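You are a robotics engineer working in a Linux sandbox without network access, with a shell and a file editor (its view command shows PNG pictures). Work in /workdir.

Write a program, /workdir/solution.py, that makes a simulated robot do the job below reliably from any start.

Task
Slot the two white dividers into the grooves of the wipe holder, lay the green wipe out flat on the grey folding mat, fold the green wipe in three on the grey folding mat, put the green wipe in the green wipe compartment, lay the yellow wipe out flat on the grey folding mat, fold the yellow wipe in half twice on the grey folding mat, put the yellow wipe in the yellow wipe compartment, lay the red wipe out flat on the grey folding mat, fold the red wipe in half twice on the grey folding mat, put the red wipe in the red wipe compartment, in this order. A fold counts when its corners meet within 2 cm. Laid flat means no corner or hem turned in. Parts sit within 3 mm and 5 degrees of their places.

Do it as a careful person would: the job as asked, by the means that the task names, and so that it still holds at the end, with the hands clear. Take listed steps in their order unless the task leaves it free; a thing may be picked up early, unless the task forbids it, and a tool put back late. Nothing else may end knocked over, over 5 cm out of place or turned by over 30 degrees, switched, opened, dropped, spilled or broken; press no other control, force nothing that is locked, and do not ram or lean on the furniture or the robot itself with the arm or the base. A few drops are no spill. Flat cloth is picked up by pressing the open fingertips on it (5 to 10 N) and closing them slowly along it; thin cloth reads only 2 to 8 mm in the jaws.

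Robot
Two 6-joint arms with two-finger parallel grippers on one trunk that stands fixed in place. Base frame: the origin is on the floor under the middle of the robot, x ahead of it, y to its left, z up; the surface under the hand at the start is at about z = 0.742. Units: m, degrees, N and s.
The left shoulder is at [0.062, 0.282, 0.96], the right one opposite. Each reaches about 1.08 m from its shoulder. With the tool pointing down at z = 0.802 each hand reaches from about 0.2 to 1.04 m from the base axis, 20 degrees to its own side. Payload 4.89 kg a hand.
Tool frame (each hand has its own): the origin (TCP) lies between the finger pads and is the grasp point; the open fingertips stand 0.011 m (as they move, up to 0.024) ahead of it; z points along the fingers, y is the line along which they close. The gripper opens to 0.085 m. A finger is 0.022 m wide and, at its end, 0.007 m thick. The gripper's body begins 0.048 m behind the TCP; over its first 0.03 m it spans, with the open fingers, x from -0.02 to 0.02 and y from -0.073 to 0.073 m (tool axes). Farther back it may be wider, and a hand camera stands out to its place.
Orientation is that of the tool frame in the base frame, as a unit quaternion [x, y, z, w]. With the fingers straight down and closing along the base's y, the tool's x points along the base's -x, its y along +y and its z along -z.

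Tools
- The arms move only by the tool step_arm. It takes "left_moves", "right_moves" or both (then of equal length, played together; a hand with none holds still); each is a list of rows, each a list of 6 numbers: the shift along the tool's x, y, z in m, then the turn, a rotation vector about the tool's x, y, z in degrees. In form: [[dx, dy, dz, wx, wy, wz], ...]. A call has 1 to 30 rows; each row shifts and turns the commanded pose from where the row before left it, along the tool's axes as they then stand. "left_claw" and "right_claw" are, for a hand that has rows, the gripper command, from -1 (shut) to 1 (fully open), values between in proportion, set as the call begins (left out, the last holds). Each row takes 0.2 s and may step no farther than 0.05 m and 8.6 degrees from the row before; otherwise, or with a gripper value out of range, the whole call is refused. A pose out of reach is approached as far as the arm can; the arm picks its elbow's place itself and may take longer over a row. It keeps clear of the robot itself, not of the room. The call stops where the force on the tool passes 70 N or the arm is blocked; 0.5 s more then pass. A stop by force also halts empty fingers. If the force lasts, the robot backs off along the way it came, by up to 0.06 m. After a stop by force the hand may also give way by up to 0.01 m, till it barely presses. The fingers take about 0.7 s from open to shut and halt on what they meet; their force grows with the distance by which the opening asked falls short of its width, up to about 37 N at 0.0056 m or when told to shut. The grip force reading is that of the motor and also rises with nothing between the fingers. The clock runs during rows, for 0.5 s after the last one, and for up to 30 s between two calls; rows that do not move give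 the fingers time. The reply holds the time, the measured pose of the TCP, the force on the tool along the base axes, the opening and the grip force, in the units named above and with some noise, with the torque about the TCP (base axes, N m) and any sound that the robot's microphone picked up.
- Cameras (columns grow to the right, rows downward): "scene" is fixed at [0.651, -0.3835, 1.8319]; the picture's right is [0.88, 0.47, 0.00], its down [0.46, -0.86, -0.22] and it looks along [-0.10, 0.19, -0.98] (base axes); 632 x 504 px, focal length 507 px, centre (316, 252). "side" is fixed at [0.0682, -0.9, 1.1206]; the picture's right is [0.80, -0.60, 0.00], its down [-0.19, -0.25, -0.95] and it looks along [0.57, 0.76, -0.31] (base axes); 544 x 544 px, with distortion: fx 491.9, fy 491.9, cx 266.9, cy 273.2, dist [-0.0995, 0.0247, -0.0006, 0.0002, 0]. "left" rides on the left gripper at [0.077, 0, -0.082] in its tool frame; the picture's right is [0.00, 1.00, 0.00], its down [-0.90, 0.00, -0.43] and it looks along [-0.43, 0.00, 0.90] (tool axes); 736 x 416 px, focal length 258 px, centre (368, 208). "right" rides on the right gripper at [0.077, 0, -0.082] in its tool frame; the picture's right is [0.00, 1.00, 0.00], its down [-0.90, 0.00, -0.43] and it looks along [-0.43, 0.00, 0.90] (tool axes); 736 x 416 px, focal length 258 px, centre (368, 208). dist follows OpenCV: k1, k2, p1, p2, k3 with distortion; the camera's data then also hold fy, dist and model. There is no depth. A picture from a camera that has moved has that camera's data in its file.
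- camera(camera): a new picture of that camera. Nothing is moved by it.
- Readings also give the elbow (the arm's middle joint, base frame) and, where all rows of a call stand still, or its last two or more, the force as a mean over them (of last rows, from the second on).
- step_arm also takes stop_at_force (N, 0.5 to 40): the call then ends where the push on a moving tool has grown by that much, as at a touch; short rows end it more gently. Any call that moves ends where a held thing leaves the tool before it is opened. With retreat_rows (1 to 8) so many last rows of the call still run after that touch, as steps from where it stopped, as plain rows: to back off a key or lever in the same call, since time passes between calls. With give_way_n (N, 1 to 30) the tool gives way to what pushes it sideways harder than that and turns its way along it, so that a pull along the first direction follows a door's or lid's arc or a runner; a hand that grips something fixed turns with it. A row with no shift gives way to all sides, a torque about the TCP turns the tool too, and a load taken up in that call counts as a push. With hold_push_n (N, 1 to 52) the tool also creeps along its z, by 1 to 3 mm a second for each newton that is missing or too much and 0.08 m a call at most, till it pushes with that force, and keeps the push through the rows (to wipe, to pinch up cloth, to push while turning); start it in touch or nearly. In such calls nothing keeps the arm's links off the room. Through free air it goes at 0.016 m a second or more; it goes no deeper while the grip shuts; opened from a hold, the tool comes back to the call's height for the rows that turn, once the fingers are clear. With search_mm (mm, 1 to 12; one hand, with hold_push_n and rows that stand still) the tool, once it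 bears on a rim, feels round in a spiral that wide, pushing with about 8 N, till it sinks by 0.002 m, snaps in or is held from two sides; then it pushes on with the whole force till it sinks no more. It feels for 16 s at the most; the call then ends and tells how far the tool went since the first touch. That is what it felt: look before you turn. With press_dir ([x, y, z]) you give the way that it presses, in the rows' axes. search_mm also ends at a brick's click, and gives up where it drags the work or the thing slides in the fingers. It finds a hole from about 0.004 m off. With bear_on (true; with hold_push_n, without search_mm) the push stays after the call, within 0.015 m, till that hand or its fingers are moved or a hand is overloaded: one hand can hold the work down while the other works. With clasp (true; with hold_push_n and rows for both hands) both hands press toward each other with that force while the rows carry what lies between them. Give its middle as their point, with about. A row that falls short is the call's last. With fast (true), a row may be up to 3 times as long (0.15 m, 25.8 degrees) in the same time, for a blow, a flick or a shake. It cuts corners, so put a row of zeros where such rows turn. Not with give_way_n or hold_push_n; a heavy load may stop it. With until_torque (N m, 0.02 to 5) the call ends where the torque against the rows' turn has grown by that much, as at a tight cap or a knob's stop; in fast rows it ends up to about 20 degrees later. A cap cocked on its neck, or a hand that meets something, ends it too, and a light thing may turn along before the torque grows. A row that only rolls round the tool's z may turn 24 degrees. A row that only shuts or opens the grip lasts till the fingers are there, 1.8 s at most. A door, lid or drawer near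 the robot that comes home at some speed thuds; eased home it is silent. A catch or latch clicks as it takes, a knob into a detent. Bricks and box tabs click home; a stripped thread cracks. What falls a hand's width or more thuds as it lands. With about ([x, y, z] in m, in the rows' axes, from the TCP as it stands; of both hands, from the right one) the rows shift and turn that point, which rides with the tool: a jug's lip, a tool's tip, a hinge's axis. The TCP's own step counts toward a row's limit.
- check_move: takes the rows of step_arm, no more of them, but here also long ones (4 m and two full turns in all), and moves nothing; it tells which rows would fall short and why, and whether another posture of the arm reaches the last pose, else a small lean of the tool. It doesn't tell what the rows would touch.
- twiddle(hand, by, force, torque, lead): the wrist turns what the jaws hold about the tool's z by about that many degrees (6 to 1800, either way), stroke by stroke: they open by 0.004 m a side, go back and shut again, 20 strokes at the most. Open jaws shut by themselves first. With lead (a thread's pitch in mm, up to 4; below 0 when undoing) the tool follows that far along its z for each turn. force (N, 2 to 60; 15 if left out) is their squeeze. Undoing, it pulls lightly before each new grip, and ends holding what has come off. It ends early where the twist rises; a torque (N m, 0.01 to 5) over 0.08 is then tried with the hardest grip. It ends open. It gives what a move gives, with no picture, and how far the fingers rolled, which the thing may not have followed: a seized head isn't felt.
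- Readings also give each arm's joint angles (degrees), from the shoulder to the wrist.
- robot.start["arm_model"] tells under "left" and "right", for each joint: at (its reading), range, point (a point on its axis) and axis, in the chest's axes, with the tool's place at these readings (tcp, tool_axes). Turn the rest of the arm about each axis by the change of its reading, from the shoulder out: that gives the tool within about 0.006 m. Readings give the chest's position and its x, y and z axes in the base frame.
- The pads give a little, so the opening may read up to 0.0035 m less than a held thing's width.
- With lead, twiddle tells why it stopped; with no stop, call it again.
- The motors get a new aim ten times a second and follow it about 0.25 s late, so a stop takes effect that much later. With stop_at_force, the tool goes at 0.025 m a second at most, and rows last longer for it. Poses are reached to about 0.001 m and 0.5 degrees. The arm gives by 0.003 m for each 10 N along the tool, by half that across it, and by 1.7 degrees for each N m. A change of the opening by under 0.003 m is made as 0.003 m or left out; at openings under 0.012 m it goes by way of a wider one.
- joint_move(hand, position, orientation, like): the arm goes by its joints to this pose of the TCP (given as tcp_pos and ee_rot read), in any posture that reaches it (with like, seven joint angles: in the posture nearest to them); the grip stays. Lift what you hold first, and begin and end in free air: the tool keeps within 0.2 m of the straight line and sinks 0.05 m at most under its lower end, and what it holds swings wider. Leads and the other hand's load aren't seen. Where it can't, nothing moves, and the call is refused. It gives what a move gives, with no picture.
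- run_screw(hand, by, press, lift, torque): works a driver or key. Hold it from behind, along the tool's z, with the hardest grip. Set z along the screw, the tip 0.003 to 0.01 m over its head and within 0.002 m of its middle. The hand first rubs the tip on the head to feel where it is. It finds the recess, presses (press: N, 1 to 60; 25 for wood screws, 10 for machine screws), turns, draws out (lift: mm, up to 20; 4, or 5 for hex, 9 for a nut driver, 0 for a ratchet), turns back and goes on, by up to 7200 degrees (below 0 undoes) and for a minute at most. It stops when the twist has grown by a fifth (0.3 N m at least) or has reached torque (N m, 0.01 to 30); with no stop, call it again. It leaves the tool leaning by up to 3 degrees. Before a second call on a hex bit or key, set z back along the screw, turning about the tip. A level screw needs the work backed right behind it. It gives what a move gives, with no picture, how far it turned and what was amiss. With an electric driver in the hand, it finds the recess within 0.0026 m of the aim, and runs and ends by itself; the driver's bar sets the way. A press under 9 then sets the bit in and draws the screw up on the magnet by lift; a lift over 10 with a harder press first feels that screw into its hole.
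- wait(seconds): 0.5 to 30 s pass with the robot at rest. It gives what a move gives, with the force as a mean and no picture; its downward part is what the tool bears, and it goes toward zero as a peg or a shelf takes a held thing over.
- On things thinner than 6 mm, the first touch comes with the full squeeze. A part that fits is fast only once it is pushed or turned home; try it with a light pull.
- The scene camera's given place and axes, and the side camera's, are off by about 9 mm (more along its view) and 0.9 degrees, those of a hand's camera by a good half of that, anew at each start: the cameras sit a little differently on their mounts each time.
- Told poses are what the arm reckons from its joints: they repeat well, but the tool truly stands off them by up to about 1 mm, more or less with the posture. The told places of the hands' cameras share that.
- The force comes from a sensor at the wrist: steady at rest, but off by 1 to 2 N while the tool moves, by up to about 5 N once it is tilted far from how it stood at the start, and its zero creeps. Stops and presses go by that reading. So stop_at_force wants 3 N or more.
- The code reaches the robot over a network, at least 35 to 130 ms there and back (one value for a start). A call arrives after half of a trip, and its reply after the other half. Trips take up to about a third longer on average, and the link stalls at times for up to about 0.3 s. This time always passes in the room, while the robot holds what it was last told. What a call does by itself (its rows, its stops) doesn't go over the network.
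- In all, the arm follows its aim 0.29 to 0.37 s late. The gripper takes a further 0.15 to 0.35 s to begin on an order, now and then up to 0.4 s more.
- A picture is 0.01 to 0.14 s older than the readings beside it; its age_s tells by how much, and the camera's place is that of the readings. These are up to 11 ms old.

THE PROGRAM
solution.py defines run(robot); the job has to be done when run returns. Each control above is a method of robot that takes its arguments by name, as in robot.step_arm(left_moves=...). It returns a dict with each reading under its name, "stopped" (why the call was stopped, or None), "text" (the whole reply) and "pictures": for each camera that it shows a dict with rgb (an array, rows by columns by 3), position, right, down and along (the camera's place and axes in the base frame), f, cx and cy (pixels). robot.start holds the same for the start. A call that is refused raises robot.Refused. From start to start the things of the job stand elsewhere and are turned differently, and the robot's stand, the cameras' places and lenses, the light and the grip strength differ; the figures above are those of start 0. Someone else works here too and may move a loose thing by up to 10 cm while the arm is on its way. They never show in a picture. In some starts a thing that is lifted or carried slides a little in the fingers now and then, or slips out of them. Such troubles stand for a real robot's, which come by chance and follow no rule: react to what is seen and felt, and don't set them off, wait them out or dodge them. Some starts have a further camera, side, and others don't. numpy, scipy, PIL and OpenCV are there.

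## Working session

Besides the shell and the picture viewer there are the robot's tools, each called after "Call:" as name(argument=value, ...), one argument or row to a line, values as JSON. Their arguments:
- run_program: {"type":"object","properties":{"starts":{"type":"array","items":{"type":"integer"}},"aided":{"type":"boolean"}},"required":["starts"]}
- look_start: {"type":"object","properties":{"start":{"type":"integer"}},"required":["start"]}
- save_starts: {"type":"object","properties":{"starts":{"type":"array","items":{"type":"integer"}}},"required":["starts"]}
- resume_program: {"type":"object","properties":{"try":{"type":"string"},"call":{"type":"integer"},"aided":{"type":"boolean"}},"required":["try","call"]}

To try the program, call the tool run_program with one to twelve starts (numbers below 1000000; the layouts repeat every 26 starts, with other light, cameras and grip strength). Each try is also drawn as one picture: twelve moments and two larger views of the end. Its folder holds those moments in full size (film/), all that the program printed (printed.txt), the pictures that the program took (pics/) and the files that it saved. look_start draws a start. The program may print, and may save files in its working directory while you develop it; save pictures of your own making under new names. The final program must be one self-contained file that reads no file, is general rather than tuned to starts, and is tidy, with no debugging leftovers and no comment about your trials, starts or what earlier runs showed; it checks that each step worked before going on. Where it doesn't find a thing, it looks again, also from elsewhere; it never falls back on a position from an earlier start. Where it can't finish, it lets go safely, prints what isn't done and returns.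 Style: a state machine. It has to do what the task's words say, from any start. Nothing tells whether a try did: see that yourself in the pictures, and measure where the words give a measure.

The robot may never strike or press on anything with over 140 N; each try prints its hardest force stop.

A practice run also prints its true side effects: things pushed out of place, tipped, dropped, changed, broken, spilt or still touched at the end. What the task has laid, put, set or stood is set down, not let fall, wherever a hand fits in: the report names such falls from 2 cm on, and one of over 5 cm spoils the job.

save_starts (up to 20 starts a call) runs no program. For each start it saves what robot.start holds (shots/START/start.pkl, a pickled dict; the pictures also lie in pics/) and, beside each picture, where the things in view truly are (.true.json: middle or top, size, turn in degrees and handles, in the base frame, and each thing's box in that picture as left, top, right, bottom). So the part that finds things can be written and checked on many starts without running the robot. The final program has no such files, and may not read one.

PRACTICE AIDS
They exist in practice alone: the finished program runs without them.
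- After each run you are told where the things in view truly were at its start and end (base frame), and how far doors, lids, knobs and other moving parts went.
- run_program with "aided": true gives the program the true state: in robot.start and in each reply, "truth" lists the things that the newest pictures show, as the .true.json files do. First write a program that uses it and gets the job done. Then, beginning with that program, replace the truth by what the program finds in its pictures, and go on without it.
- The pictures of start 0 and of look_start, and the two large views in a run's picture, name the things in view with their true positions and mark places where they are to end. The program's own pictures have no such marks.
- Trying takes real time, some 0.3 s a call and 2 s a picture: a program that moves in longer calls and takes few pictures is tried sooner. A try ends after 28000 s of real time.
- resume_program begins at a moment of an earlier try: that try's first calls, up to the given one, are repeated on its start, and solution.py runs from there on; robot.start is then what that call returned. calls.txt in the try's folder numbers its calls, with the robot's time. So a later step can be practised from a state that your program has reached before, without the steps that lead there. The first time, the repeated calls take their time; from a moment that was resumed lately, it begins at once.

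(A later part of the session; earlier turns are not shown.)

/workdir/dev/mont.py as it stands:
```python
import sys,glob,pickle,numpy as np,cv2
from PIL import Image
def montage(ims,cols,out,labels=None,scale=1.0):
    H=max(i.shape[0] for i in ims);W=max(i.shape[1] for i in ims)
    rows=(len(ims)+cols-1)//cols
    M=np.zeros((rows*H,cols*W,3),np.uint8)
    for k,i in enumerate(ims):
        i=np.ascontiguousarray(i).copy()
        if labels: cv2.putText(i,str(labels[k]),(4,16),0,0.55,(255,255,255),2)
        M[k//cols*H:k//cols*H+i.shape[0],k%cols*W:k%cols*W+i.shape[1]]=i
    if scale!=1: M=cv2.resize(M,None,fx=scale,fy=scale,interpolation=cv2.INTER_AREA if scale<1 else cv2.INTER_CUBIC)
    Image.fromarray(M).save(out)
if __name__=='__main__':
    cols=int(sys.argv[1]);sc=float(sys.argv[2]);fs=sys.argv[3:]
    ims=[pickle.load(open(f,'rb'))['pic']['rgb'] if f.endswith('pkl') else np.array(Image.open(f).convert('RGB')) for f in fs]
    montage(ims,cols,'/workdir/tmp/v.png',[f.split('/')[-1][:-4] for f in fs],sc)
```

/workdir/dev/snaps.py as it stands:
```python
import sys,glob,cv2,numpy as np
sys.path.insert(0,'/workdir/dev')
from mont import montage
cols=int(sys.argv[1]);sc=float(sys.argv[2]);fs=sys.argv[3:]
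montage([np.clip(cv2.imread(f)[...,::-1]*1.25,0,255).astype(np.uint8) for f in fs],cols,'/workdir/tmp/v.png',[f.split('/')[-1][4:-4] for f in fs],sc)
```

```bash
cd /workdir; cat src/i_flat.py src/k_job.py
```

```text
# ---------------------------------------------------------------- laying a wipe out flat

KEEP_OUT_MIDDLE, KEEP_OUT_HALF = (0.035, 0.0), (0.215, 0.176)       # the holder with the dividers' rack


class Sheet:
    """A wipe's outline, compared with the quadrilateral that its sides make."""

    def __init__(self, shape):
        self.shape, self.corners = shape, shape.frame_corners()
        following = np.roll(self.corners, -1, axis=0)
        self.sides = np.linalg.norm(following - self.corners, axis=1)
        self.middle = self.corners.mean(axis=0)
        self.missing = np.array([-shape.depth(c) for c in self.corners])
        self.dents = np.array([max(-shape.depth(a + t * (b - a)) for t in np.linspace(0.15, 0.85, 15))
                               for a, b in zip(self.corners, following)])
        diagonals = np.linalg.norm(self.corners[:2] - self.corners[2:], axis=1)
        self.skew = abs(diagonals[0] - diagonals[1])

    def is_open(self):
        return self.sides.min() > 0.85 * WIPE_SIDE and np.ptp(self.sides) < 0.025 and self.dents.max() < 0.015

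    def is_flat(self):
        return (self.is_open() and np.ptp(self.sides) < 0.014 and self.skew < 0.02
                and self.dents.max() < 0.007 and self.missing.max() < 0.010)

    def is_square_to(self, frame):
        return abs(wrap(heading(self.corners[1] - self.corners[0]) - frame.turn, 90)) < 12

    def size_in(self, frame):
        """The lengths of the right and the left side, and those of the near and the far side."""
        near_right, far_right, far_left, near_left = self.in_frame(frame)
        return np.array([(dist(near_right, far_right), dist(near_left, far_left)),
                         (dist(near_right, near_left), dist(far_right, far_left))])

    def in_frame(self, frame):
        """The corners in the order near right, far right, far left, near left."""
        first = np.argmin(frame.local(self.corners).sum(axis=1))
        return np.roll(self.corners, -first, axis=0)


def squareness(corner):
    """From 0 to 1: how much a corner of the outline looks like one of the wipe's own."""
    angle = np.exp(-0.5 * ((corner.angle - 90) / 9) ** 2)
    sharp = np.exp(-0.5 * (max(0.0, corner.blunt - 0.004) / 0.005) ** 2)
    return float(angle * sharp * np.interp(min(corner.lengths), (0.0, 0.05), (0.3, 1.0)))


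@dataclass(frozen=True)
class Hold:
    """A place on the outline where a hand may pinch; `along` is the way of the edge there."""
    point: np.ndarray
    inward: np.ndarray
    along: np.ndarray


def edge_hold(shape, index):
    return Hold(shape.points[index], shape.inward(index), perp(shape.inward(index)))


def corner_hold(corner, side, distance=None):
    along = corner.edges[side]
    return Hold(corner.point + (P['hold'] if distance is None else distance) * along, perp(along) * (1, -1)[side], along)


def pair_grips(first, second, mat):
    """Shares two holds out to the hands, so that spreading turns the wipe over where it can."""
    options = []
    for left, right in ((first, second), (second, first)):
        line = wrap(heading(left.point - right.point) - mat.turn - 90)
        turned_over = sum(np.sign(cross(hold.inward, left.point - right.point)) for hold in (left, right))
        options.append((abs(line) - 12 * turned_over, left, right, line))
    _, left, right, line = min(options, key=lambda option: option[0])
    lean, grips = spreading_lean(dist(left.point, right.point)), {}
    for h, hold in (("left", left), ("right", right)):
        facing = mat.turn + line - 90 * SIDE[h]
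        grips[h] = Grip(hold.point, hold.inward, facing + wrap(heading(hold.along) - facing, 180), lean=lean)
    return grips


def spreading_choices(shape, mat):
    """Pairs of holds by which the wipe may be spread, each with a score."""
    corners = [c for c in shape.corners() if squareness(c) > 0.15]
    for k, a in enumerate(corners):
        for b in corners[:k]:
            way, apart = unit(b.point - a.point), dist(a.point, b.point)
            if apart < WIPE_SIDE + 0.025:
                sides = [int(np.argmax([edge @ w for edge in c.edges])) for c, w in ((a, way), (b, -way))]
                facing = min(a.edges[sides[0]] @ way, -b.edges[sides[1]] @ way)
                score = squareness(a) * squareness(b) * np.interp(facing, (-0.3, 0.9), (0.4, 1.0))
                yield score * (1.0 if sides[0] != sides[1] else 0.7), corner_hold(a, sides[0]), corner_hold(b, sides[1])
        for side, length in enumerate(a.lengths):
            length = min(length, WIPE_SIDE)
            yield (0.45 * squareness(a) * length / WIPE_SIDE, corner_hold(a, side),
                   corner_hold(a, side, length - 0.025))
        for index in range(0, len(shape.points), 15):
            hold = edge_hold(shape, index)
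            way, apart = unit(hold.point - a.point), dist(hold.point, a.point)
            side = int(np.argmax([edge @ way for edge in a.edges]))
            if apart < WIPE_SIDE and abs(hold.along @ way) > 0.5 and shape.depth(hold.point + BITE * hold.inward) > 0.008:
                yield 0.1 * squareness(a) * apart / WIPE_SIDE, corner_hold(a, side), hold


def hanging_choices(shape):
    """Holds by which one hand may take up the wipe: score, hold and the layers to reckon with."""
    for corner in shape.corners():
        if corner.angle > 60 and corner.blunt < 0.012:
            for side, length in enumerate(corner.lengths):
                yield (0.4 + squareness(corner)) * np.interp(length, (0.0, 0.1), (0.7, 1.0)), corner_hold(corner, side, 0.03), 2
    for index in range(0, len(shape.points), 20):
        hold = edge_hold(shape, index)
        outlying = dist(hold.point, shape.middle) / WIPE_SIDE
        if shape.depth(hold.point + BITE * hold.inward) > 0.008:
            yield 0.4 * outlying, hold, 2
        for depth in (0.04, 0.07):
            middle = hold.point + depth * hold.inward
            if shape.depth(middle) > 0.025:
                for way in (hold.inward, hold.along):
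                    yield 0.1 * outlying / (1 + 20 * depth), Hold(middle - BITE / 2 * way, way, perp(way)), 0


class Flattener:
    """Lays a crumpled wipe out on the mat, by hanging it from one hand or spreading it between two."""

    def __init__(self, cell, cloth, colour):
        self.cell, self.cloth, self.colour = cell, cloth, colour
        self.chance = np.random.default_rng(0)
        self.missed = []        # where pinches failed since the wipe was last lifted
        self.areas = []         # of the outlines from which it was spread

    def is_stuck(self, shape):
        """Spreading does not open a wipe whose layers come up together."""
        return len(self.areas) >= 3 and max(*self.areas[-2:], shape.area) < 1.1 * self.areas[-3]

    def placed(self, hand, grip):
        """The grip, set on the ground under it; None where the hand does not fit or reach."""
        holder, middle = self.cell.holder, grip.edge + 0.4 * BITE * grip.inward
        across = Frame(middle, heading(grip.inward))
        hand_corners = holder.local(across.place(rectangle((0.0, 0.0), (0.052, 0.024))))
        if self.cell.mat.local(across.place(rectangle((0.0, 0.0), (0.027, 0.011))))[:, 0].min() < -MAT_HALF[0] - 0.018:
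            return None
        if (np.abs(hand_corners - KEEP_OUT_MIDDLE) - KEEP_OUT_HALF).max(axis=1).min() > 0.0:
            return self.cloth.fitted(hand, grip)
        for colour, half in COMPARTMENT_HALF.items():
            if np.all(np.abs(hand_corners - LABELS[colour]) < half):
                return self.cloth.fitted(hand, replace(grip, ground=FLOOR_Z))
        return None

    def best(self, choices):
        """The best choice of grips that the hands can make; chance keeps it from going round in circles."""
        def worth(choice):
            score, grips = choice
            misses = sum(dist(grip.edge, place) < 0.025 for grip in grips.values() for place in self.missed)
            return score * self.chance.uniform(0.85, 1.15) * 0.4 ** misses

        for score, grips in sorted(choices, key=worth, reverse=True):
            grips = {h: self.placed(h, grip) for h, grip in grips.items()}
            if all(grips.values()):
                log('CHOICE', round(score, 2), [(h[0], self.cell.mat.local(g.edge).round(3), round(g.yaw), g.layers) for h, g in grips.items()])  #DBG
                return grips
        return None

    def take(self, grips, shape):
        self.missed += [grip.edge for grip in grips.values()]
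        self.cloth.pinch(grips, self.colour, shape)
        self.missed = []

    def spreading_grips(self, shape):
        choices = []
        for score, first, second in spreading_choices(shape, self.cell.mat):
            if dist(first.point, second.point) > 0.11:
                grips = pair_grips(first, second, self.cell.mat)
                line = grips["left"].edge - grips["right"].edge
                turned_over = sum(np.sign(cross(grip.inward, line)) for grip in grips.values())
                abreast = np.interp(abs(wrap(heading(line) - 90)), (55, 95), (1.0, 0.6))      # else the arms may meet
                choices.append((score * abreast * (0.8 + 0.1 * turned_over), grips))
        return self.best(choices)

    def spread(self, shape, grips):
        self.take(grips, shape)
        self.areas.append(shape.area)
        self.cloth.spread()

    def draw_out(self, shape):
        choices, top_layer_only = [], self.is_stuck(shape)
        for score, hold, layers in hanging_choices(shape):
            for hand in HANDS:
                azimuth = heading(hold.point - self.cell.arms.shoulder[hand][:2])
                grip = Grip(hold.point, hold.inward, azimuth + wrap(heading(hold.along) - azimuth, 180), layers)
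                weight = 1.0 if SIDE[hand] * (self.cell.mat.local(hold.point)[1] + 0.1) > 0 else 0.3
                choices.append((score * weight * (0.01 if top_layer_only and layers else 1.0), {hand: grip}))
        grips = self.best(choices)
        if grips is None:
            raise StepFailed("no hand can get at the wipe")
        self.take(grips, shape)
        self.areas = []
        self.cloth.draw_out(*grips)

    def stroke_corners(self, sheet):
        for corner, missing in zip(sheet.corners, sheet.missing):
            if missing > 0.007:
                way = unit(corner - sheet.middle)
                hand = "left" if self.cell.mat.local(corner)[1] > 0 else "right"
                self.cloth.stroke(hand, corner - (2 * missing + 0.035) * way, corner + 0.008 * way)


# ---------------------------------------------------------------- the job

class State(Enum):
    SURVEY = auto()
    CHECK_SLOT = auto()
    TAKE_DIVIDER = auto()
    SLOT_DIVIDER = auto()
    INSPECT_WIPE = auto()
    DRAW_OUT = auto()
    SPREAD = auto()
    STROKE = auto()
    FOLD = auto()
    CHECK_FOLD = auto()
    STOW = auto()
    CHECK_STOWED = auto()
    DONE = auto()
    GIVE_UP = auto()


# How often a state may be entered for one divider or wipe, and where to go on when it fails.
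LIMITS = {State.SURVEY: (3, State.SURVEY),
          State.CHECK_SLOT: (10, State.CHECK_SLOT),
          State.TAKE_DIVIDER: (6, State.CHECK_SLOT),
          State.SLOT_DIVIDER: (6, State.CHECK_SLOT),
          State.INSPECT_WIPE: (P['looks'], State.INSPECT_WIPE),
          State.DRAW_OUT: (15, State.INSPECT_WIPE),
          State.SPREAD: (25, State.INSPECT_WIPE),
          State.STROKE: (12, State.INSPECT_WIPE),
          State.FOLD: (14, State.CHECK_FOLD),
          State.CHECK_FOLD: (24, State.INSPECT_WIPE),
          State.STOW: (8, State.CHECK_FOLD),
          State.CHECK_STOWED: (8, State.CHECK_STOWED)}


class Job:
    """The state machine. Each state's method does one step and returns the next state."""

    def __init__(self, robot):
        self.cell = Cell(robot)
        self.cloth, self.dividers = Cloth(self.cell), Dividers(self.cell)
        self.slots, self.colours = list(range(len(SLOTS))), list(FOLDS)
        self.visits = Counter()
        self.previous = None
        self.flattener = self.folder = self.sheet = self.grips = None
        self.folds = 0

    def run(self, state=State.SURVEY):
        while state in LIMITS:
            limit, on_failure = LIMITS[state]
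            self.visits[state] += 1
            if self.visits[state] > limit:
                break
            log('STATE', state.name, self.colours[:1], round(self.cell.arms.reading['t']))  #DBG
            try:
                following = getattr(self, state.name.lower())()
            except (StepFailed, self.cell.robot.Refused) as failure:
                print(f"{state.name.lower().replace('_', ' ')}: {failure}")
                log('FAILED', failure)  #DBG
                self.free_hands()
                following = on_failure
            self.previous, state = state, following
        self.finish()

    def free_hands(self):
        try:
            if self.slots:
                self.dividers.let_go()
            else:
                self.cloth.let_go()
        except (StepFailed, self.cell.robot.Refused) as failure:
            print(f"letting go: {failure}")

    def finish(self):
        self.free_hands()
        try:
            self.cell.travel({h: self.cell.parked(h) for h in HANDS})
        except (StepFailed, self.cell.robot.Refused) as failure:
            print(f"parking: {failure}")
        left_over = [f"divider {k + 1}" for k in self.slots] + [f"the {colour} wipe" for colour in self.colours]
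        print("Not done: " + ", ".join(left_over) if left_over else "Done.")
        log('END', left_over, round(self.cell.arms.reading['t']))  #DBG

    def next_thing(self):
        self.visits.clear()
        if self.slots:
            return State.TAKE_DIVIDER
        if not self.colours:
            return State.DONE
        self.flattener = Flattener(self.cell, self.cloth, self.colours[0])
        self.folder = Folder(self.cell, self.cloth, self.colours[0])
        return State.INSPECT_WIPE

    def survey(self):
        self.cell.survey()
        return self.next_thing()

    def take_divider(self):
        self.dividers.pick(self.dividers.locate())
        return State.SLOT_DIVIDER

    def slot_divider(self):
        self.dividers.insert(self.slots[0], self.visits[State.SLOT_DIVIDER] - 1)
        return State.CHECK_SLOT

    def check_slot(self):
        if not self.dividers.is_seated(self.slots[0]):
            return State.TAKE_DIVIDER
        self.slots.pop(0)
        return self.next_thing()

    def find_wipe(self):
        """The wipe's outline: over the mat first, then all over the table, and from close by."""
        cell, colour = self.cell, self.colours[0]
        for hand, place in (("left", (0.0, 0.0)), ("left", (0.1, 0.3)), ("right", (0.05, -0.35)), ("left", (0.3, 0.0))):
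            view = cell.look_at(hand, cell.mat.place(place), 0.45)
            shape, whole = wipe_shape(view, colour, cell.holder, cell.mat.origin)
            if whole and dist(shape.middle, cell.mat.origin) < 0.15:
                return shape
            shape, _ = wipe_shape(view, colour, cell.holder, cell.mat.place((0.15, 0.0)), 0.6)
            if shape:
                hand = "left" if cell.mat.local(shape.middle)[1] > -0.1 else "right"
                view = cell.look_at(hand, shape.middle, 0.36, heading(shape.middle - cell.arms.shoulder[hand][:2]))
                shape, _ = wipe_shape(view, colour, cell.holder, shape.middle, 0.3)
                if shape:
                    return shape
        raise StepFailed(f"the {colour} wipe was not found")

    def inspect_wipe(self):
        mat, shape = self.cell.mat, self.find_wipe()
        dbg_fold(self.cell, self.colours[0], 'look0')  #DBG
        sheet = self.sheet = Sheet(shape)
        self.folds = 0
        on_mat = np.all(np.abs(mat.local(shape.points)) < np.add(MAT_HALF, 0.004))
        log('SHEET', (1000 * sheet.sides).round(), 'miss', (1000 * sheet.missing).round(), 'dent', (1000 * sheet.dents).round(), round(1000 * sheet.skew), on_mat)  #DBG
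        if sheet.is_flat() and on_mat and sheet.is_square_to(mat):
            return State.FOLD
        if sheet.is_open() and on_mat and 0.010 <= sheet.missing.max() < 0.035 and self.previous is not State.STROKE:
            return State.STROKE
        if dist(shape.middle, mat.origin) > 0.2 or self.flattener.is_stuck(shape):
            return State.DRAW_OUT
        self.grips = self.flattener.spreading_grips(shape)
        return State.SPREAD if self.grips else State.DRAW_OUT

    def draw_out(self):
        self.flattener.draw_out(self.sheet.shape)
        return State.INSPECT_WIPE

    def spread(self):
        self.flattener.spread(self.sheet.shape, self.grips)
        return State.INSPECT_WIPE

    def stroke(self):
        self.flattener.stroke_corners(self.sheet)
        return State.INSPECT_WIPE

    def fold(self):
        self.folder.fold(self.sheet, self.folds)
        self.folds += 1
        return State.CHECK_FOLD

    def check_fold(self):
        self.sheet = self.folder.measure(self.folds) if self.folds else None
        if self.sheet is None:
            return State.INSPECT_WIPE
        return State.FOLD if self.folds < len(FOLDS[self.colours[0]]) - 1 else State.STOW

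    def stow(self):
        self.folder.stow(self.sheet)
        return State.CHECK_STOWED

    def check_stowed(self):
        if not self.folder.is_stowed() and P['redo']:
            return State.INSPECT_WIPE
        self.colours.pop(0)
        return self.next_thing()


def run(robot):
    Job(robot).run()
```

```bash
cd /workdir; cat src/g_shape.py src/e_cell.py src/c_camera.py; cat dev/one.py dev/plan.py dev/full.py
```

```text
# ---------------------------------------------------------------- the outline of a wipe

WIPE_SIDE = 0.277
FRINGE = 0.003              # an outline runs this far outside the hem


@dataclass
class Corner:
    """A point of an outline where two straight stretches meet."""
    point: np.ndarray
    edges: tuple            # unit vectors along the two stretches, away from the point
    lengths: tuple          # how far each of them stays straight
    angle: float
    blunt: float            # how far the outline stays behind the point


def line_through(points):
    middle = points.mean(axis=0)
    along = np.linalg.svd(points - middle, full_matrices=False)[2][0]
    return middle, along * np.sign(along @ (points[-1] - points[0]))


def meeting(first, second):
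    (p, u), (q, v) = first, second
    return p + u * cross(q - p, v) / cross(u, v)


class Shape:
    """The outline of a wipe on the table, anticlockwise, with a point every millimetre."""

    def __init__(self, outline):
        outline = ndimage.gaussian_filter1d(np.asarray(outline, float), 1.5, axis=0, mode="wrap")
        if cv2.contourArea(outline.astype(np.float32), oriented=True) < 0:
            outline = outline[::-1]
        loop = np.vstack([outline, outline[:1]])
        run = np.r_[0.0, np.cumsum(np.linalg.norm(np.diff(loop, axis=0), axis=1))]
        steps = np.arange(0.0, run[-1], 0.001)
        self.points = np.c_[np.interp(steps, run, loop[:, 0]), np.interp(steps, run, loop[:, 1])]
        self._millimetres = (1000 * self.points).astype(np.float32)
        moments = cv2.moments(self._millimetres)
        self.area = moments["m00"] * 1e-6
        self.middle = np.array([moments["m10"], moments["m01"]]) / moments["m00"] / 1000

    def depth(self, point):
        """How far the point is inside the outline; below zero it is outside."""
        return cv2.pointPolygonTest(self._millimetres, tuple(1000.0 * np.asarray(point[:2])), True) / 1000

    def stretch(self, index, first, last):
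        """The points from `first` to `last` millimetres on from a point; negative counts backward."""
        way = 1 if last >= first else -1
        return self.points[(index + np.arange(first, last + way, way)) % len(self.points)]

    def inward(self, index, span=12):
        ends = self.stretch(index, -span, span)
        return perp(unit(ends[-1] - ends[0]))

    def corners(self):
        before = self.points - np.roll(self.points, 20, axis=0)
        after = np.roll(self.points, -20, axis=0) - self.points
        bend = np.degrees(np.arctan2(cross(before.T, after.T), (before * after).sum(axis=1)))
        peaks = np.flatnonzero((bend > 35) & (bend == ndimage.maximum_filter1d(bend, 41, mode="wrap")))
        corners = []
        for index in peaks:
            lines = [line_through(self.stretch(index, 10 * way, 50 * way)) for way in (1, -1)]
            angle = np.degrees(np.arccos(np.clip(lines[0][1] @ lines[1][1], -1, 1)))
            if 25 < angle < 140:
                point = meeting(*lines)
                reaches = [self._straight(index, way, point) for way in (1, -1)]
                corners.append(Corner(point, tuple(line[1] for line in lines), tuple(reaches), angle, -self.depth(point)))
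        return corners

    def frame_corners(self):
        """The corners, anticlockwise, of the quadrilateral that the middle parts of four sides make."""
        corners = cv2.boxPoints(cv2.minAreaRect(self._millimetres)) / 1000.0
        if cross(corners[1] - corners[0], corners[2] - corners[1]) < 0:
            corners = corners[::-1]
        for band in (0.03, 0.012):
            lines = []
            for a, b in zip(corners, np.roll(corners, -1, axis=0)):
                along, aside = (self.points - a) @ unit(b - a) / dist(a, b), cross(unit(b - a), (self.points - a).T)
                chosen = np.flatnonzero((np.abs(along - 0.5) < 0.36) & (np.abs(aside) < band))
                lines.append(line_through(self.points[chosen]) if len(chosen) > 20 else (a, unit(b - a)))
            corners = np.array([meeting(lines[k - 1], lines[k]) for k in range(4)])
        return corners

    def _straight(self, index, way, start):
        length = 0.0
        for last in range(30, 300, 5):
            points = self.stretch(index, 8 * way, last * way)
            sway = cross(unit(points[-1] - start), (points - start).T)
            if np.abs(sway).max() > 0.004 + 0.02 * last / 1000:
                break
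            length = dist(points[-1], start)
        return length


def wipe_mask(top, colour):
    smooth = cv2.GaussianBlur(top.rgb, (0, 0), 0.001 / top.cell)
    return colour_mask(smooth, colour, {"green": 0.2, "yellow": 0.36, "red": 0.3}[colour]) & top.seen


def wipe_shape(view, colour, holder, near, half=0.36, z=MAT_Z):
    """The outline of a wipe, and whether all of it is in view; or (None, False)."""
    top = TopView(view, near, half, z, cell=CELL if half < 0.4 else 2 * CELL)
    speck = 0.0021 / top.cell
    mask = opened(closed(opened(wipe_mask(top, colour), speck), 2 * speck), speck)
    label = top.covered_by(Frame(holder.place(LABELS[colour]), holder.turn), np.add(LABEL_HALF, 0.012))
    for outline in outlines(mask)[:3]:
        if (filled(outline, mask.shape) & ~label).sum() * top.cell ** 2 > 0.003:
            border = grown(~np.pad(top.seen, 1), 3)[1:-1, 1:-1]
            cut = border[outline[:, 1].astype(int), outline[:, 0].astype(int)].mean()
            return Shape(top.to_table(outline)), cut < 0.01
    return None, False


def has_moved(view, colour, shape):
    """Whether a close picture shows bare ground where the wipe was."""
    top = TopView(view, shape.middle, 0.25, cell=0.003)
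    inside = ~grown(~filled(top.to_pixels(shape.points), top.seen.shape), 5) & ~grown(~top.seen, 6)
    inside &= np.linalg.norm(top.grid[..., :2] - view.position[:2], axis=-1) < 0.16
    bare = inside & ~wipe_mask(top, colour)
    log('moved?', int(inside.sum()), int(bare.sum()))  #DBG
    return bare.sum() > max(60, 0.15 * inside.sum())

# ---------------------------------------------------------------- the work cell

TRAVEL_Z = 0.90             # a TCP at this height clears everything on the table


class Cell:
    """The arms and the cameras, with what is known of the holder and the mat."""

    def __init__(self, robot):
        self.robot = robot
        self.arms = Arms(robot)
        self.errors = {name: np.zeros(7) for name in ("scene", *HANDS)}
        self.gains = {name: np.ones(3) for name in self.errors}
        self.holder = self.mat = None

    def look(self, camera):
        reply = self.robot.camera(camera=camera)
        picture = dict(reply["pictures"][camera])
        picture["rgb"] = np.asarray(picture["rgb"], np.float32) * self.gains[camera].astype(np.float32)
        if camera in HANDS:
            picture["opening"] = self.arms.opening(camera)
        view = View(camera, picture, self.errors[camera])
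        dbg_look(self, view, reply)  #DBG
        return view

    def travel(self, goals, opening=FULL_OPENING):
        """Takes empty hands to their goals, by way of a height that is clear."""
        arms = self.arms
        low = {h: arms.aim[h].raised(max(0.0, TRAVEL_Z - 0.04 - arms.aim[h].pos[2])) for h in goals}
        if any(dist(low[h].pos, arms.aim[h].pos) > 0.02 for h in goals):
            arms.move({h: arms.within_reach(h, low[h]) for h in goals}, step=0.1, fast=True)
        paths = {}
        for h, goal in goals.items():
            over = [p.at_height(max(p.pos[2], TRAVEL_Z)) for p in (arms.aim[h], goal)]
            paths[h] = [arms.within_reach(h, p) for p in over] + [goal]
        for _ in range(2):
            arms.move(paths, step=0.13, opening=opening, fast=True)
            if all(dist(arms.measured(h).pos, goals[h].pos) < 0.008 for h in goals):
                return
            paths = goals
        raise StepFailed("a hand did not get to its place")

    def parked(self, hand):
        """A pose beside the mat, out of the other hand's way."""
        middle = self.mat.origin if self.mat else (0.55, 0.0)
        return Pose(np.array([0.48, middle[1] + SIDE[hand] * 0.42, 1.05]))

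    def viewpoint(self, hand, target, height, yaw=0.0, z=MAT_Z):
        """The pose whose camera, `height` above the target, has it in the middle of its clear field."""
        shift = 0.077 - 0.19 * height
        pose = Pose(at(np.asarray(target)[:2] + shift * toward(yaw), z + height - 0.082), yaw)
        return self.arms.within_reach(hand, pose)

    def look_at(self, hand, target, height, yaw=0.0):
        """A picture from above the target, with the other hand out of the way."""
        self.travel({hand: self.viewpoint(hand, target, height, yaw), OTHER[hand]: self.parked(OTHER[hand])})
        return self.look(hand)

    def survey(self):
        """Finds the holder and the mat, and calibrates the cameras on their edges."""
        self.travel({h: self.parked(h) for h in HANDS})
        views = self._first_sight()
        holder, mat = self.holder, self.mat
        rounds = [(mat.origin, 0.45, 0.0, holder.place((-0.03, 0.0)), 0.36, 0.0),
                  (mat.place((0.0, -0.08)), 0.30, -80.0, holder.place((-0.01, -0.08)), 0.24, -90.0),
                  (mat.place((-0.04, 0.06)), 0.26, 60.0, holder.place((-0.01, -0.02)), 0.22, 90.0)]
        for left_target, left_height, left_yaw, right_target, right_height, right_yaw in rounds:
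            self.travel({"left": self.viewpoint("left", left_target, left_height, left_yaw),
                         "right": self.viewpoint("right", right_target, right_height, right_yaw)})
            views += [self.look(h) for h in HANDS]
        holder = find_holder(views[-5]) or holder
        mat = find_mat(views[-6]) or mat
        sightings = []
        for view in views:
            guesses = (self.holder, self.mat) if view.name == "scene" else (holder, mat)
            for marks, guess in zip((HOLDER_MARKS, MAT_MARKS), guesses):
                _, pixels, found = marks.trace(view, guess)
                if found.sum() >= 12:
                    sightings.append((view, marks, pixels, found))
        holder, mat, errors, misfit = adjust(sightings, holder, mat)
        log('survey', holder, mat, {k: (v * 1000).round(1).tolist() for k, v in errors.items()}, misfit, [(v.name[0], int(f.sum())) for v, _, _, f in sightings])  #DBG
        if misfit > 0.001 or not set(HANDS) <= set(errors):
            raise StepFailed("the pictures of the holder and the mat do not agree")
        self.holder, self.mat = holder, mat
        self.errors.update(errors)
        for name in self.gains:
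            self._balance([v.with_error(self.errors[name]) for v in views if v.name == name])

    def _first_sight(self):
        """A rough idea of the holder and the mat: from the scene camera, else from the hands'."""
        views = [self.look("scene")]
        self.holder, self.mat = find_holder(views[0]), find_mat(views[0])
        if self.holder and self.mat:
            return views
        for hand, y in (("right", -0.35), ("right", -0.1), ("left", 0.1), ("left", 0.35)):
            view = self.look_at(hand, (0.6, y), 0.5)
            self.holder, self.mat = self.holder or find_holder(view), self.mat or find_mat(view)
            if self.holder and self.mat:
                return []
        raise StepFailed("the holder or the mat was not found")

    def _balance(self, views):
        """Takes out a camera's colour cast, with the grey mat as the reference."""
        tops = [TopView(view, self.mat.origin, 0.15, cell=0.005) for view in views]
        grey = np.concatenate([top.rgb[top.seen] for top in tops] or [np.zeros((0, 3))])
        if len(grey) > 200:
            grey = np.median(grey, axis=0)
            self.gains[views[0].name] *= grey.mean() / grey * MAT_TINT


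# ---------------------------------------------------------------- cameras

MAT_Z = 0.741
CELL = 0.001                # metres per pixel of a top view
FINGER_SHADE = np.array([(0, 416), (0, 400), (175, 325), (250, 247), (292, 247), (292, 300), (262, 380),
                         (474, 380), (444, 300), (444, 247), (492, 247), (565, 325), (736, 400), (736, 416)])


class View:
    """A picture with its camera. `error` holds the camera's shift and turn on its mount,
    in its own axes, and the share by which its focal length is off."""

    def __init__(self, name, picture, error):
        self.name, self.picture, self.rgb = name, picture, np.asarray(picture["rgb"])
        told = np.column_stack([picture[k] for k in ("right", "down", "along")])
        self.axes = told @ Rotation.from_rotvec(error[3:6]).as_matrix()
        self.position = np.asarray(picture["position"]) + told @ error[:3]
        self.centre = np.array([picture["cx"], picture["cy"]]) - 0.5
        self.focal = picture["f"] * (1 + error[6])

    def with_error(self, error):
        return View(self.name, self.picture, error)

    def project(self, points):
        local = (np.asarray(points) - self.position) @ self.axes
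        return self.centre + self.focal * local[..., :2] / np.maximum(local[..., 2:], 1e-3)

    def rays(self, pixels):
        flat = (np.asarray(pixels, float) - self.centre) / self.focal
        return np.concatenate([flat, np.ones_like(flat[..., :1])], axis=-1) @ self.axes.T

    def on_plane(self, pixels, z):
        rays = self.rays(pixels)
        return self.position + rays * (np.asarray(z)[..., None] - self.position[2]) / rays[..., 2:]

    def clear(self):
        """1 where the picture shows the room, 0 where the hand's own fingers are."""
        mask = np.ones(self.rgb.shape[:2], np.float32)
        if self.name in HANDS:
            cv2.fillPoly(mask, [FINGER_SHADE.astype(np.int32)], 0.0)
            if self.picture.get("opening", FULL_OPENING) < 0.08:
                mask[228:, 250:492] = 0.0
        return mask

    def sample(self, image, points):
        pixels = self.project(points).astype(np.float32)
        return cv2.remap(np.asarray(image, np.float32), pixels[..., 0], pixels[..., 1], cv2.INTER_LINEAR)


@dataclass(frozen=True)
class Frame:
    """A place and a turn (degrees) on the table."""
    origin: np.ndarray
    turn: float = 0.0

    def direction(self, local):
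        local = np.asarray(local, float)
        return local[..., :1] * toward(self.turn) + local[..., 1:2] * toward(self.turn + 90)

    def place(self, local):
        return self.origin + self.direction(local)

    def local(self, points):
        shift = np.asarray(points)[..., :2] - self.origin
        return np.stack([shift @ toward(self.turn), shift @ toward(self.turn + 90)], axis=-1)


class TopView:
    """A picture redrawn as seen from straight above; columns run along x and rows along y."""

    def __init__(self, view, middle, half, z=MAT_Z, cell=CELL):
        self.view, self.cell = view, cell
        self.corner = np.asarray(middle, float)[:2] - half
        steps = np.arange(int(2 * half / cell)) * cell
        x, y = np.meshgrid(self.corner[0] + steps, self.corner[1] + steps)
        self.grid = np.dstack([x, y, np.full_like(x, z)])
        self.rgb = view.sample(view.rgb, self.grid)
        self.seen = view.sample(view.clear(), self.grid) > 0.99

    def to_table(self, pixels):
        return self.corner + np.asarray(pixels, float) * self.cell

    def to_pixels(self, points):
        return (np.asarray(points)[..., :2] - self.corner) / self.cell

    def covered_by(self, frame, half_size):
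        return np.all(np.abs(frame.local(self.grid)) <= half_size, axis=-1)


def lifted(points, z):
    points = np.asarray(points, float)
    return np.concatenate([points, np.full_like(points[..., :1], z)], axis=-1)


def rectangle(middle, half_size):
    return np.asarray(middle) + np.array([(-1, -1), (1, -1), (1, 1), (-1, 1)]) * np.asarray(half_size)


def find_edges(view, image, points, outward, z, reach, contrast):
    """Looks along `outward` from each point for a rise of the image; gives the pixels and which were found."""
    steps = np.linspace(-reach, reach, 2 * int(reach / 0.0004) + 1)
    lines = lifted(points[:, None] + outward[:, None] * steps[:, None], z)
    profile = view.sample(image, lines)
    slope = ndimage.gaussian_filter1d(profile, 2.5, axis=1, order=1, mode="nearest")
    best = np.clip(slope.argmax(axis=1), 1, len(steps) - 2)
    rows = np.arange(len(points))
    before, peak, after = (slope[rows, best + k] for k in (-1, 0, 1))
    offset = steps[best] + (steps[1] - steps[0]) * 0.5 * (after - before) / np.maximum(2 * peak - before - after, 1e-6)
    rise = profile[rows, np.minimum(best + 6, len(steps) - 1)] - profile[rows, np.maximum(best - 6, 0)]
    found = (view.sample(view.clear(), lines).min(axis=1) > 0.99) & (rise > contrast) & (np.abs(offset) < reach)
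    return view.project(lifted(points + outward * offset[:, None], z)), found


class OneJob(Job):
    def next_thing(self):
        self.slots = []
        P['colour'] = self.colours[0] if self.colours else None
        return Job.next_thing(self)
def run(robot):
    k = start_number()
    P['redo'] = False; LIMITS[State.INSPECT_WIPE] = (6, State.INSPECT_WIPE)
    job = OneJob(robot)
    job.colours, extra = PLAN[k]
    P.update(extra)
    job.run()
run = guarded(run)
_cf = Job.check_fold
def _check(self):
    s = _cf(self)
    return State.DONE if s is State.INSPECT_WIPE and self.folds else s
Job.check_fold = _check
A, B = {}, dict(in_right=0.0065, drag=0.009)
PLAN = {15:(['red'],A), 41:(['red'],B), 14:(['yellow'],A), 40:(['yellow'],B), 22:(['red'],A), 48:(['red'],B), 9:(['red'],A), 35:(['red'],B), 1:(['red'],A), 27:(['red'],B)}
P['redo'] = False; LIMITS[State.INSPECT_WIPE] = (18, State.INSPECT_WIPE)
_next = Job.next_thing
def _nt(self):
    P['colour'] = self.colours[0] if self.colours else None
    return _next(self)
Job.next_thing = _nt
run = guarded(run)
```

```bash
cd /workdir; ls runs | tail -42 | tr '\n' ' '; echo; for r in runs/08[3-8]_*; do a=$(grep -hE "PINCH \[\('r', 'R', 2|TRUE look2" $r/log.txt 2>/dev/null | sed -E 's/^\[ *[0-9]+\] //; s/PINCH //; s/TRUE look2 . (True|False) //' | tr '\n' ' '); [ -n "$a" ] && echo "$(basename $r) $a"; done | cut -c1-220
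```

```text
079_start14 079_start16 079_start23 079_start8 079_start9 080_start22 081_start22 082_start22 083_start1 083_start10 083_start14 083_start15 083_start16 083_start22 083_start23 083_start24 083_start3 083_start4 083_start5 083_start9 084_start22 085_start22 086_start22 087_start1 087_start10 087_start14 087_start15 087_start22 087_start23 087_start24 087_start5 087_start9 088_start1 088_start14 088_start15 088_start22 088_start27 088_start35 088_start40 088_start41 088_start48 088_start9 
083_start1 [('r', 'R', 25, 0.0021), ('l', 'R', -25, 0.0051)] TRUE look2 r 0.32 -62,-69,4 -99,39,1 -109,9,1 -58,-70,4 max2d 32 3d 32 
083_start10 [('r', 'R', 25, 0.0035), ('l', 'R', -25, 0.0009)] 
083_start14 [('r', 'R', 25, 0.0027), ('l', 'R', -25, 0.0084)] TRUE look2 y 0.37 -207,109,7 -142,-16,2 -144,-1,3 -187,150,0 max2d 15 3d 15 
083_start15 [('r', 'R', 25, 0.0024), ('l', 'R', -25, 0.0079)] TRUE look2 r 0.33 -111,-2,8 -161,124,4 -172,130,1 -107,-8,10 max2d 13 3d 13 
083_start22 [('r', 'R', 25, 0.0023), ('l', 'R', -25, 0.0021)] TRUE look2 r 0.35 -118,59,5 -104,63,5 -42,-92,6 -40,-93,1 max2d 15 3d 15 
083_start23 [('r', 'R', 25, 0.0025), ('l', 'R', -25, 0.0025)] TRUE look2 y 0.31 -99,88,1 -55,8,1 -57,0,3 -99,76,4 max2d 12 3d 12 
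083_start24 [('r', 'R', 25, 0.0024), ('l', 'R', -25, 0.0036)] TRUE look2 r 0.34 -152,91,1 -113,-10,1 -113,-18,1 -167,120,21 max2d 33 3d 38 
083_start5 [('r', 'R', 25, 0.0027), ('l', 'R', -25, 0.0036)] TRUE look2 r 0.32 -159,15,3 -158,20,7 -109,-82,8 -106,-82,6 max2d 5 3d 6 
083_start9 [('r', 'R', 25, 0.0024), ('l', 'R', -25, 0.004)] TRUE look2 r 0.27 -136,-102,18 -141,-101,1 -165,-94,4 -138,-105,3 max2d 30 3d 33 
084_start22 TRUE look2 r 0.33 -43,-92,2 -93,9,1 -93,5,10 -30,-99,5 max2d 15 3d 15 
085_start22 TRUE look2 r 0.26 -25,-95,1 -33,-91,1 -37,-94,8 -32,-95,10 max2d 12 3d 14 
087_start1 TRUE look2 r 0.27 -64,-89,1 -65,-72,5 -33,-92,1 -72,-50,9 max2d 40 3d 41 
087_start15 TRUE look2 r 0.27 -96,-22,17 -96,-17,1 -113,-9,5 -111,-16,3 max2d 21 3d 25 
087_start22 TRUE look2 r 0.27 -45,-92,6 -29,-93,1 -27,-100,21 -42,-93,14 max2d 20 3d 25 
087_start24 TRUE look2 r 0.25 -117,-14,6 -113,-10,1 -95,-19,5 -97,-9,19 max2d 23 3d 24 
087_start9 TRUE look2 r 0.26 -145,-109,10 -126,-116,10 -146,-106,2 -147,-106,9 max2d 23 3d 24 
088_start14 [('r', 'R', 25, 0.0), ('l', 'R', -25, 0.0)] [('r', 'R', 25, 0.0), ('l', 'R', -25, 0.0035)] 
088_start22 [('r', 'R', 25, 0.0048), ('l', 'R', -25, 0.0023)] TRUE look2 r 0.26 -48,-88,4 -41,-89,3 -48,-85,12 -51,-84,5 max2d 11 3d 12 
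088_start27 [('r', 'R', 25, 0.0024), ('l', 'R', -25, 0.0044)] TRUE look2 r 0.34 -123,65,8 -62,-76,11 -60,-76,13 -113,48,8 max2d 20 3d 20 
088_start35 [('r', 'R', 25, 0.0024), ('l', 'R', -25, 0.0028)] TRUE look2 r 0.3 -145,-109,6 -181,-49,6 -180,-55,1 -143,-106,4 max2d 6 3d 8 
088_start41 [('r', 'R', 25, 0.0027), ('l', 'R', -25, 0.0055)] TRUE look2 r 0.25 -121,40,1 -115,-3,4 -114,-13,5 -100,14,2 max2d 43 3d 44 
088_start48 [('r', 'R', 25, 0.0031), ('l', 'R', -25, 0.0028)] TRUE look2 r 0.26 -46,-84,3 -48,-83,4 -44,-83,9 -40,-81,1 max2d 8 3d 9 
088_start9 [('r', 'R', 25, 0.0048), ('l', 'R', -25, 0.0044)] TRUE look2 r 0.27 -134,-112,1 -143,-111,4 -144,-108,7 -127,-96,33 max2d 22 3d 36 
```

```bash
cd /workdir; cat dev/r2.py dev/restore.py dev/xv.py dev/e36.py dev/lastn.sh; ls dev
```

```text
def ridge_close(cloth, grips):
    arms = cloth.arms; kind = next(iter(grips.values()))
    poses = {h: g.pose(kind.opening) for h, g in grips.items()}
    arms.move({h: p.raised(0.004) for h, p in poses.items()}, step=0.022)
    arms.grip(grips, None, rest=2, hold_push_n=kind.push)
    for opening in kind.stages:
        dbg_stage(cloth, grips)
        lift = {h: arms.aim[h].pos[2] - poses[h].pos[2] for h in grips}
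        poses = {h: grip.pose(opening) for h, grip in grips.items()}
        arms.move({h: poses[h].raised(lift[h]) for h in grips}, opening=opening, hold_push_n=kind.push)
    dbg_stage(cloth, grips)
    arms.move({h: arms.aim[h].raised(0.0003 * kind.push) for h in grips})
    arms.grip(grips, 0.0)
    log('PINCH', [(h[0], arms.opening(h)) for h in grips])
CROP = (slice(190, 300), slice(288, 448))
def begin(robot):
    cell = restore(robot, '025_start22'); cloth = Cloth(cell); P['colour'] = 'red'
    P['snaps'] = False; P['tents'] = False; F = Folder(cell, cloth, 'red')
    s = F.measure(1); nr, fr, fl, nl = s.in_frame(cell.mat)
    return cell, cell.arms, cloth, F, (nr + nl) / 2, (fr + fl) / 2, perp(unit(nr + fr - nl - fl))
def end(F):
    arms = F.arms
    F.drape(F.landings[1], 0.0, 0.009)
    arms.grip(HANDS, 0.018, rest=1)
    arms.move({h: arms.aim[h].shifted(-0.06 * arms.aim[h].axes[:, 2]) for h in HANDS}, step=0.015)
    F.measure(2); snap(F.cell.robot, 'right', (slice(90, 250), slice(268, 468)))


def restore(robot, run_dir):
    import glob
    k = int(run_dir.split('start')[1]) % 26
    if 'arm_model' not in robot.start:
        s0 = pickle.load(open(f'/workdir/shots/{k}/start.pkl', 'rb'))
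        robot.start['arm_model'] = s0['arm_model']
        robot.start.setdefault('chest position', s0['chest position'])
    cell = Cell(robot)
    for f in sorted(glob.glob(f'/workdir/runs/{run_dir}/look*.pkl')):
        d = pickle.load(open(f, 'rb'))
        if d['mat'] is None: continue
        cell.errors[d['name']], cell.gains[d['name']] = d['error'], d['gains']
        cell.mat, cell.holder = Frame(*d['mat']), Frame(*d['holder'])
    return cell


def variant():
    """atomic counter"""
    for k in range(100):
        try:
            os.mkdir(f'/workdir/tmp/var/{k}'); return k
        except FileExistsError: pass
def corners(cell, colour, tag):
    t = TRUTH.get(colour + ' wipe'); dbg_fold(cell, colour, tag + ' top %.0f' % (1000 * (t['top_z'] - MAT_Z)))
def see(cell, colour, tag, height=0.45, hand='left'):
    v = cell.look_at(hand, cell.mat.origin, height); corners(cell, colour, tag)
    s = Sheet(wipe_shape(v, colour, cell.holder, cell.mat.origin)[0])
    log('OUT', (1000 * cell.mat.local(s.in_frame(cell.mat))).round().astype(int).tolist())
    return s
def run(robot):
    cell, arms, cloth, F, near, far, ahead = begin(robot)
    v = variant(); W = (slice(130, 290), slice(268, 468))
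    left = Ridge(far - 0.016 * ahead, heading(ahead), -25.0)
    cell.travel({'left': left.pose(0.045).raised(0.042), 'right': Pose.with_tip(at(near - 0.0 * ahead, MAT_Z + 0.05), heading(ahead), 35 * ahead)}, opening=0.045)
    arms.grip(['right'], 0.085)
    ridge_close(cloth, {'left': left}); dbg_now(cell, 'red', 'far'); snap(robot, 'right', W)
    h = arms.aim['left']
    for up in (0.012, 0.024, 0.036, 0.05):
        arms.move({'left': h.raised(up)}, step=0.01); snap(robot, 'right', W); dbg_now(cell, 'red', 'up%.0f' % (1000 * up))
    for up in (0.03, 0.01, 0.0):
        arms.move({'left': h.raised(up)}, step=0.01); snap(robot, 'right', W); dbg_now(cell, 'red', 'up%.0f' % (1000 * up))
run = guarded(run)
#!/bin/bash
# usage: lastn.sh N pattern cols
date +%T; S=""
for R in $(ls -d runs/* | tail -$1); do echo "-- $R"; grep -E "$2|Trace|Error|stopped" $R/log.txt | sed -E 's/^\[ *[0-9]+\] +//; s/TRUE //; s/\([0-9.]+s, real [0-9.]+\) //; s/0\.0/.0/g' | cut -c1-150; S="$S $(ls $R/snap* 2>/dev/null)"; done
python3 dev/snaps.py ${3:-4} ${4:-1} $S 2>/dev/null
base0.py
brief.sh
closeups.py
common.py
div.py
e1.py
e10.py
e11.py
e12.py
e13.py
e14.py
e15.py
e16.py
e17.py
e18.py
e19.py
e2.py
e20.py
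e21.py
e22.py
e23.py
e24.py
e25.py
e26.py
e27.py
e28.py
e29.py
e3.py
e30.py
e31.py
e32.py
e33.py
e34.py
e35.py
e36.py
e4.py
e5.py
e6.py
e7.py
e8.py
e9.py
folds.py
full.py
guard.py
lab0.py
lab1.py
lab2.py
last.sh
lastn.sh
load.py
mont.py
one.py
pick.py
plan.py
r2.py
restore.py
ridges.py
snaps.py
strip.py
tents.py
tops.py
trace.py
x_common.py
xp.py
xv.py
```

```bash
cd /workdir; cat tmp/hem.py; cat dev/load.py; python3 tmp/hem.py 088 22 9 48 41 35 27
```

```text
exec(open('dev/load.py').read())
import re
def view_of(d):
    pic=dict(d['pic']); pic['rgb']=np.asarray(pic['rgb'],np.float32)*np.asarray(d['gains'],np.float32)
    return View(d['name'],pic,d['error'])
ims=[]
for k in sys.argv[2:]:
    L=open(f'runs/{sys.argv[1]}_start{k}/log.txt').read()
    m=re.search(r'TENT right (\d+) \d+ \[(\S+), (\S+), (\S+), 25',L); n=int(m.group(1)); mid=np.array([float(m.group(2)),float(m.group(3))]); yaw=float(m.group(4))
    col='red' if 'red' in L else 'yellow'
    row=[]
    for j in (n-2,n-1,n):
        d=pickle.load(open(glob.glob(f'runs/{sys.argv[1]}_start{k}/look{j:03d}_*.pkl')[0],'rb')); v=view_of(d)
        near=mid-0.013*toward(yaw)
        top=TopView(v,near,0.045,MAT_Z+0.002,0.00035); im=np.clip(top.rgb*1.4,0,255).astype(np.uint8)[:,70:-50,::-1].copy()
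        for dx in (0,0.010): 
            u=top.to_pixels(near+(dx,0))-(70,0); cv2.line(im,(int(u[0]),0),(int(u[0]),25),(255,255,255),1);cv2.line(im,(int(u[0]),118),(int(u[0]),138),(255,255,255),1)
        cv2.putText(im,k,(3,250),0,0.4,(255,255,255),1)
        row.append(im)
    ims.append(np.hstack(row))
while len(ims)%3: ims.append(np.zeros_like(ims[0]))
cv2.imwrite('tmp/v.png',np.vstack([np.hstack(ims[i:i+3]) for i in range(0,len(ims),3)]))
import sys,pickle,glob,json,os
sys.path.insert(0,'/workdir/dev')
from mont import montage
for f in ['a_head','dbg']+[os.path.basename(p)[:-3] for p in sorted(glob.glob('/workdir/src/[b-z]_*.py'))]:
    exec(compile(open(f'/workdir/src/{f}.py').read(),f,'exec'))
def log(*a): print(*a)
def start_truth(i):
    T={}
    for c in ('scene','left','right'):
        for t in json.load(open(f'/workdir/shots/{i}/pics/000_{c}.true.json'))['things']: T.setdefault(t['name'],t)
    return T
```

View /workdir/tmp/v.png

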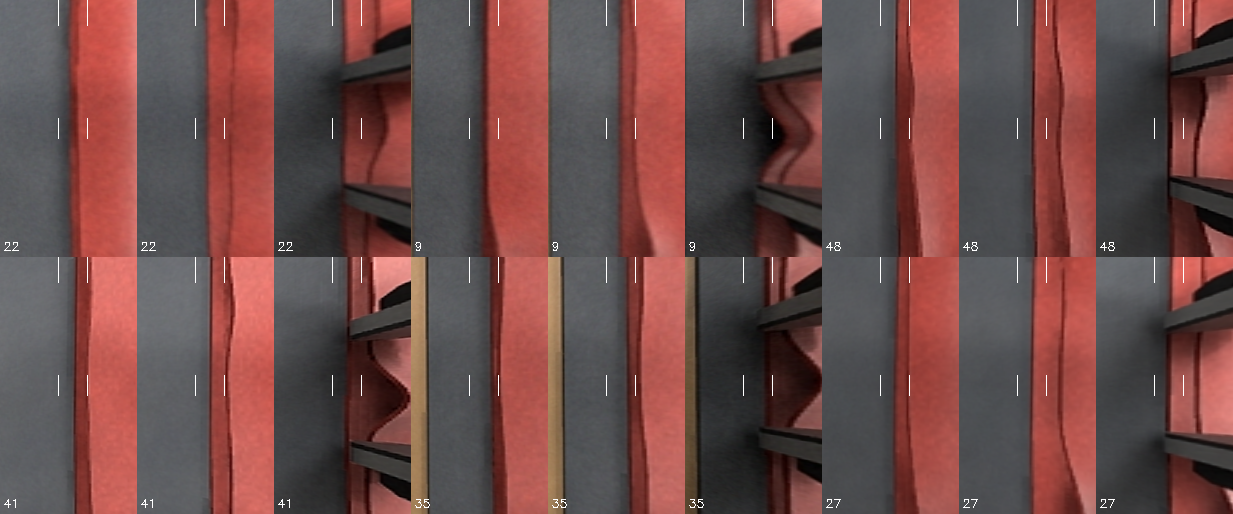

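```bash
cd /workdir; grep -l "Grip(" dev/e2[2-9].py dev/e3*.py; for f in 28 29 30 31; do echo "== $f"; head -c 1100 dev/e$f.py; done
```

```text
dev/e22.py
dev/e24.py
dev/e25.py
dev/e26.py
== 28
def run(robot):
    cell = restore(robot, '025_start22'); arms = cell.arms; cloth = Cloth(cell); colour = P['colour'] = 'red'
    v = variant()
    P.update([dict(second=0.012, drop2=0.0015, push2=10.0), dict(second=0.020, drop2=0.0015, push2=10.0), dict(second=0.012)][v]); P['least'] = 0.001
    s = see(cell, colour, 'before')
    f = Folder(cell, cloth, colour)
    f.fold(s, 1)
    s = see(cell, colour, 'after', 0.25); snap(robot, 'left', (slice(60, 300), slice(160, 420)))
run = guarded(run)
== 29
def out(cell, colour, tag):
    v = cell.look_at('left', cell.mat.origin, 0.45); corners(cell, colour, tag)
    s = Sheet(wipe_shape(v, colour, cell.holder, cell.mat.origin)[0])
    log('OUT', (1000 * cell.mat.local(s.in_frame(cell.mat))).round().astype(int).tolist())
    save_img('snap%02d' % NLOOK[0], TopView(v, s.middle, 0.12).rgb.astype(np.uint8))
    return s
def run(robot):
    cell = restore(robot, '025_start22'); arms = cell.arms; cloth = Cloth(cell); colour = P['colour'] = 'red'
    v = variant()
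    s = out(cell, colour, 'before'); nr, fr, fl, nl = s.in_frame(cell.mat)
    # push at the nested spine with two fingers
    def push(edge, way, far, opening):
        p = Pose.with_tip(at(edge - 0.02 * way, MAT_Z + 0.0005 - tip_shortfall(opening)), wrap(heading(way), 180))
        cell.travel({'left': p.raised(0.04)}, opening=opening); arms.move({'left': p}, step=0.02)
        arms.move({'left': p.shifted(at((far + 0.009) * way, 0))}, step=0.006); log('PINCH F', arms.force('left'))
        arms.move({'left': [arms.aim['left'].shifted(at(-0.01 * way, 0.002)), arms.aim['left'].shif== 30
def run(robot):
    cell = restore(robot, '025_start22'); arms = cell.arms; cloth = Cloth(cell); colour = P['colour'] = 'red'; mat = cell.mat
    v = variant()
    s = see(cell, colour, 'flat'); nr, fr, fl, nl = s.in_frame(mat)
    near, far = (nr + nl) / 2, (fr + fl) / 2; ahead = unit(far - near); way = perp(ahead)
    grips = {'left': Ridge(far - 0.026 * ahead, ahead, heading(ahead)), 'right': Ridge(near + 0.004 * ahead, ahead, heading(ahead))}
    ridge_pinch(robot, cell, grips)
    st(cell, colour, 'pinched')
    drape(cell, cloth, grips, way, mat.place((0, 0.045)) - s.middle, lean=45, low=0.008)
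    st(cell, colour, 'laid')
    arms.move({h: arms.aim[h].raised(0.005) for h in grips}, opening=0.016, rest=1)
    arms.move({h: [arms.aim[h].shifted(at(a * way, u)) for a, u in ((0.025, 0.012), (0.035, 0.06))] for h in grips}, step=0.015)
    st(cell, colour, 'released')
    s = close_up(robot, cell, colour, 'half', mat.origin); nr, fr, fl, nl = s.in_frame(mat)
    right, left = (nr + fr) / 2, (nl + fl) / 2; leftward = unit(left - right); way = -perp(leftward)
    grips = {'left': Rid== 31
def run(robot):
    cell = restore(robot, '025_start22'); arms = cell.arms; cloth = Cloth(cell); colour = P['colour'] = 'red'; mat = cell.mat
    v = variant(); crop = (slice(150, 320), slice(283, 453))
    s = see(cell, colour, 'half'); nr, fr, fl, nl = s.in_frame(mat)
    right, left = (nr + fr) / 2, (nl + fl) / 2; leftward = unit(left - right); way = -perp(leftward)
    inl, drag = [(0.002, 0.010), (-0.001, 0.013)][v]
    grips = {'left': Ridge(left - inl * leftward, -leftward, heading(-leftward), 25), 'right': Ridge(right + 0.003 * leftward, leftward, heading(leftward), 25)}
    p = replace(grips['right'], point=right + 0.008 * leftward).pose(0.046)
    cell.travel({'left': cell.parked('left'), 'right': p.raised(0.04)}, opening=0.046)
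    arms.move({'right': p.raised(0.004)}, step=0.022)
    arms.grip(['right'], None, rest=3, hold_push_n=3)
    arms.move({'right': arms.aim['right'].shifted(at(drag * leftward, 0))}, step=0.005, hold_push_n=3)
    arms.move({'right': arms.aim['right'].raised(0.03)}, step=0.02); st(cell, colour, 'dragged'); snap(robot, 'right', crop)
    ridge_pinch
```

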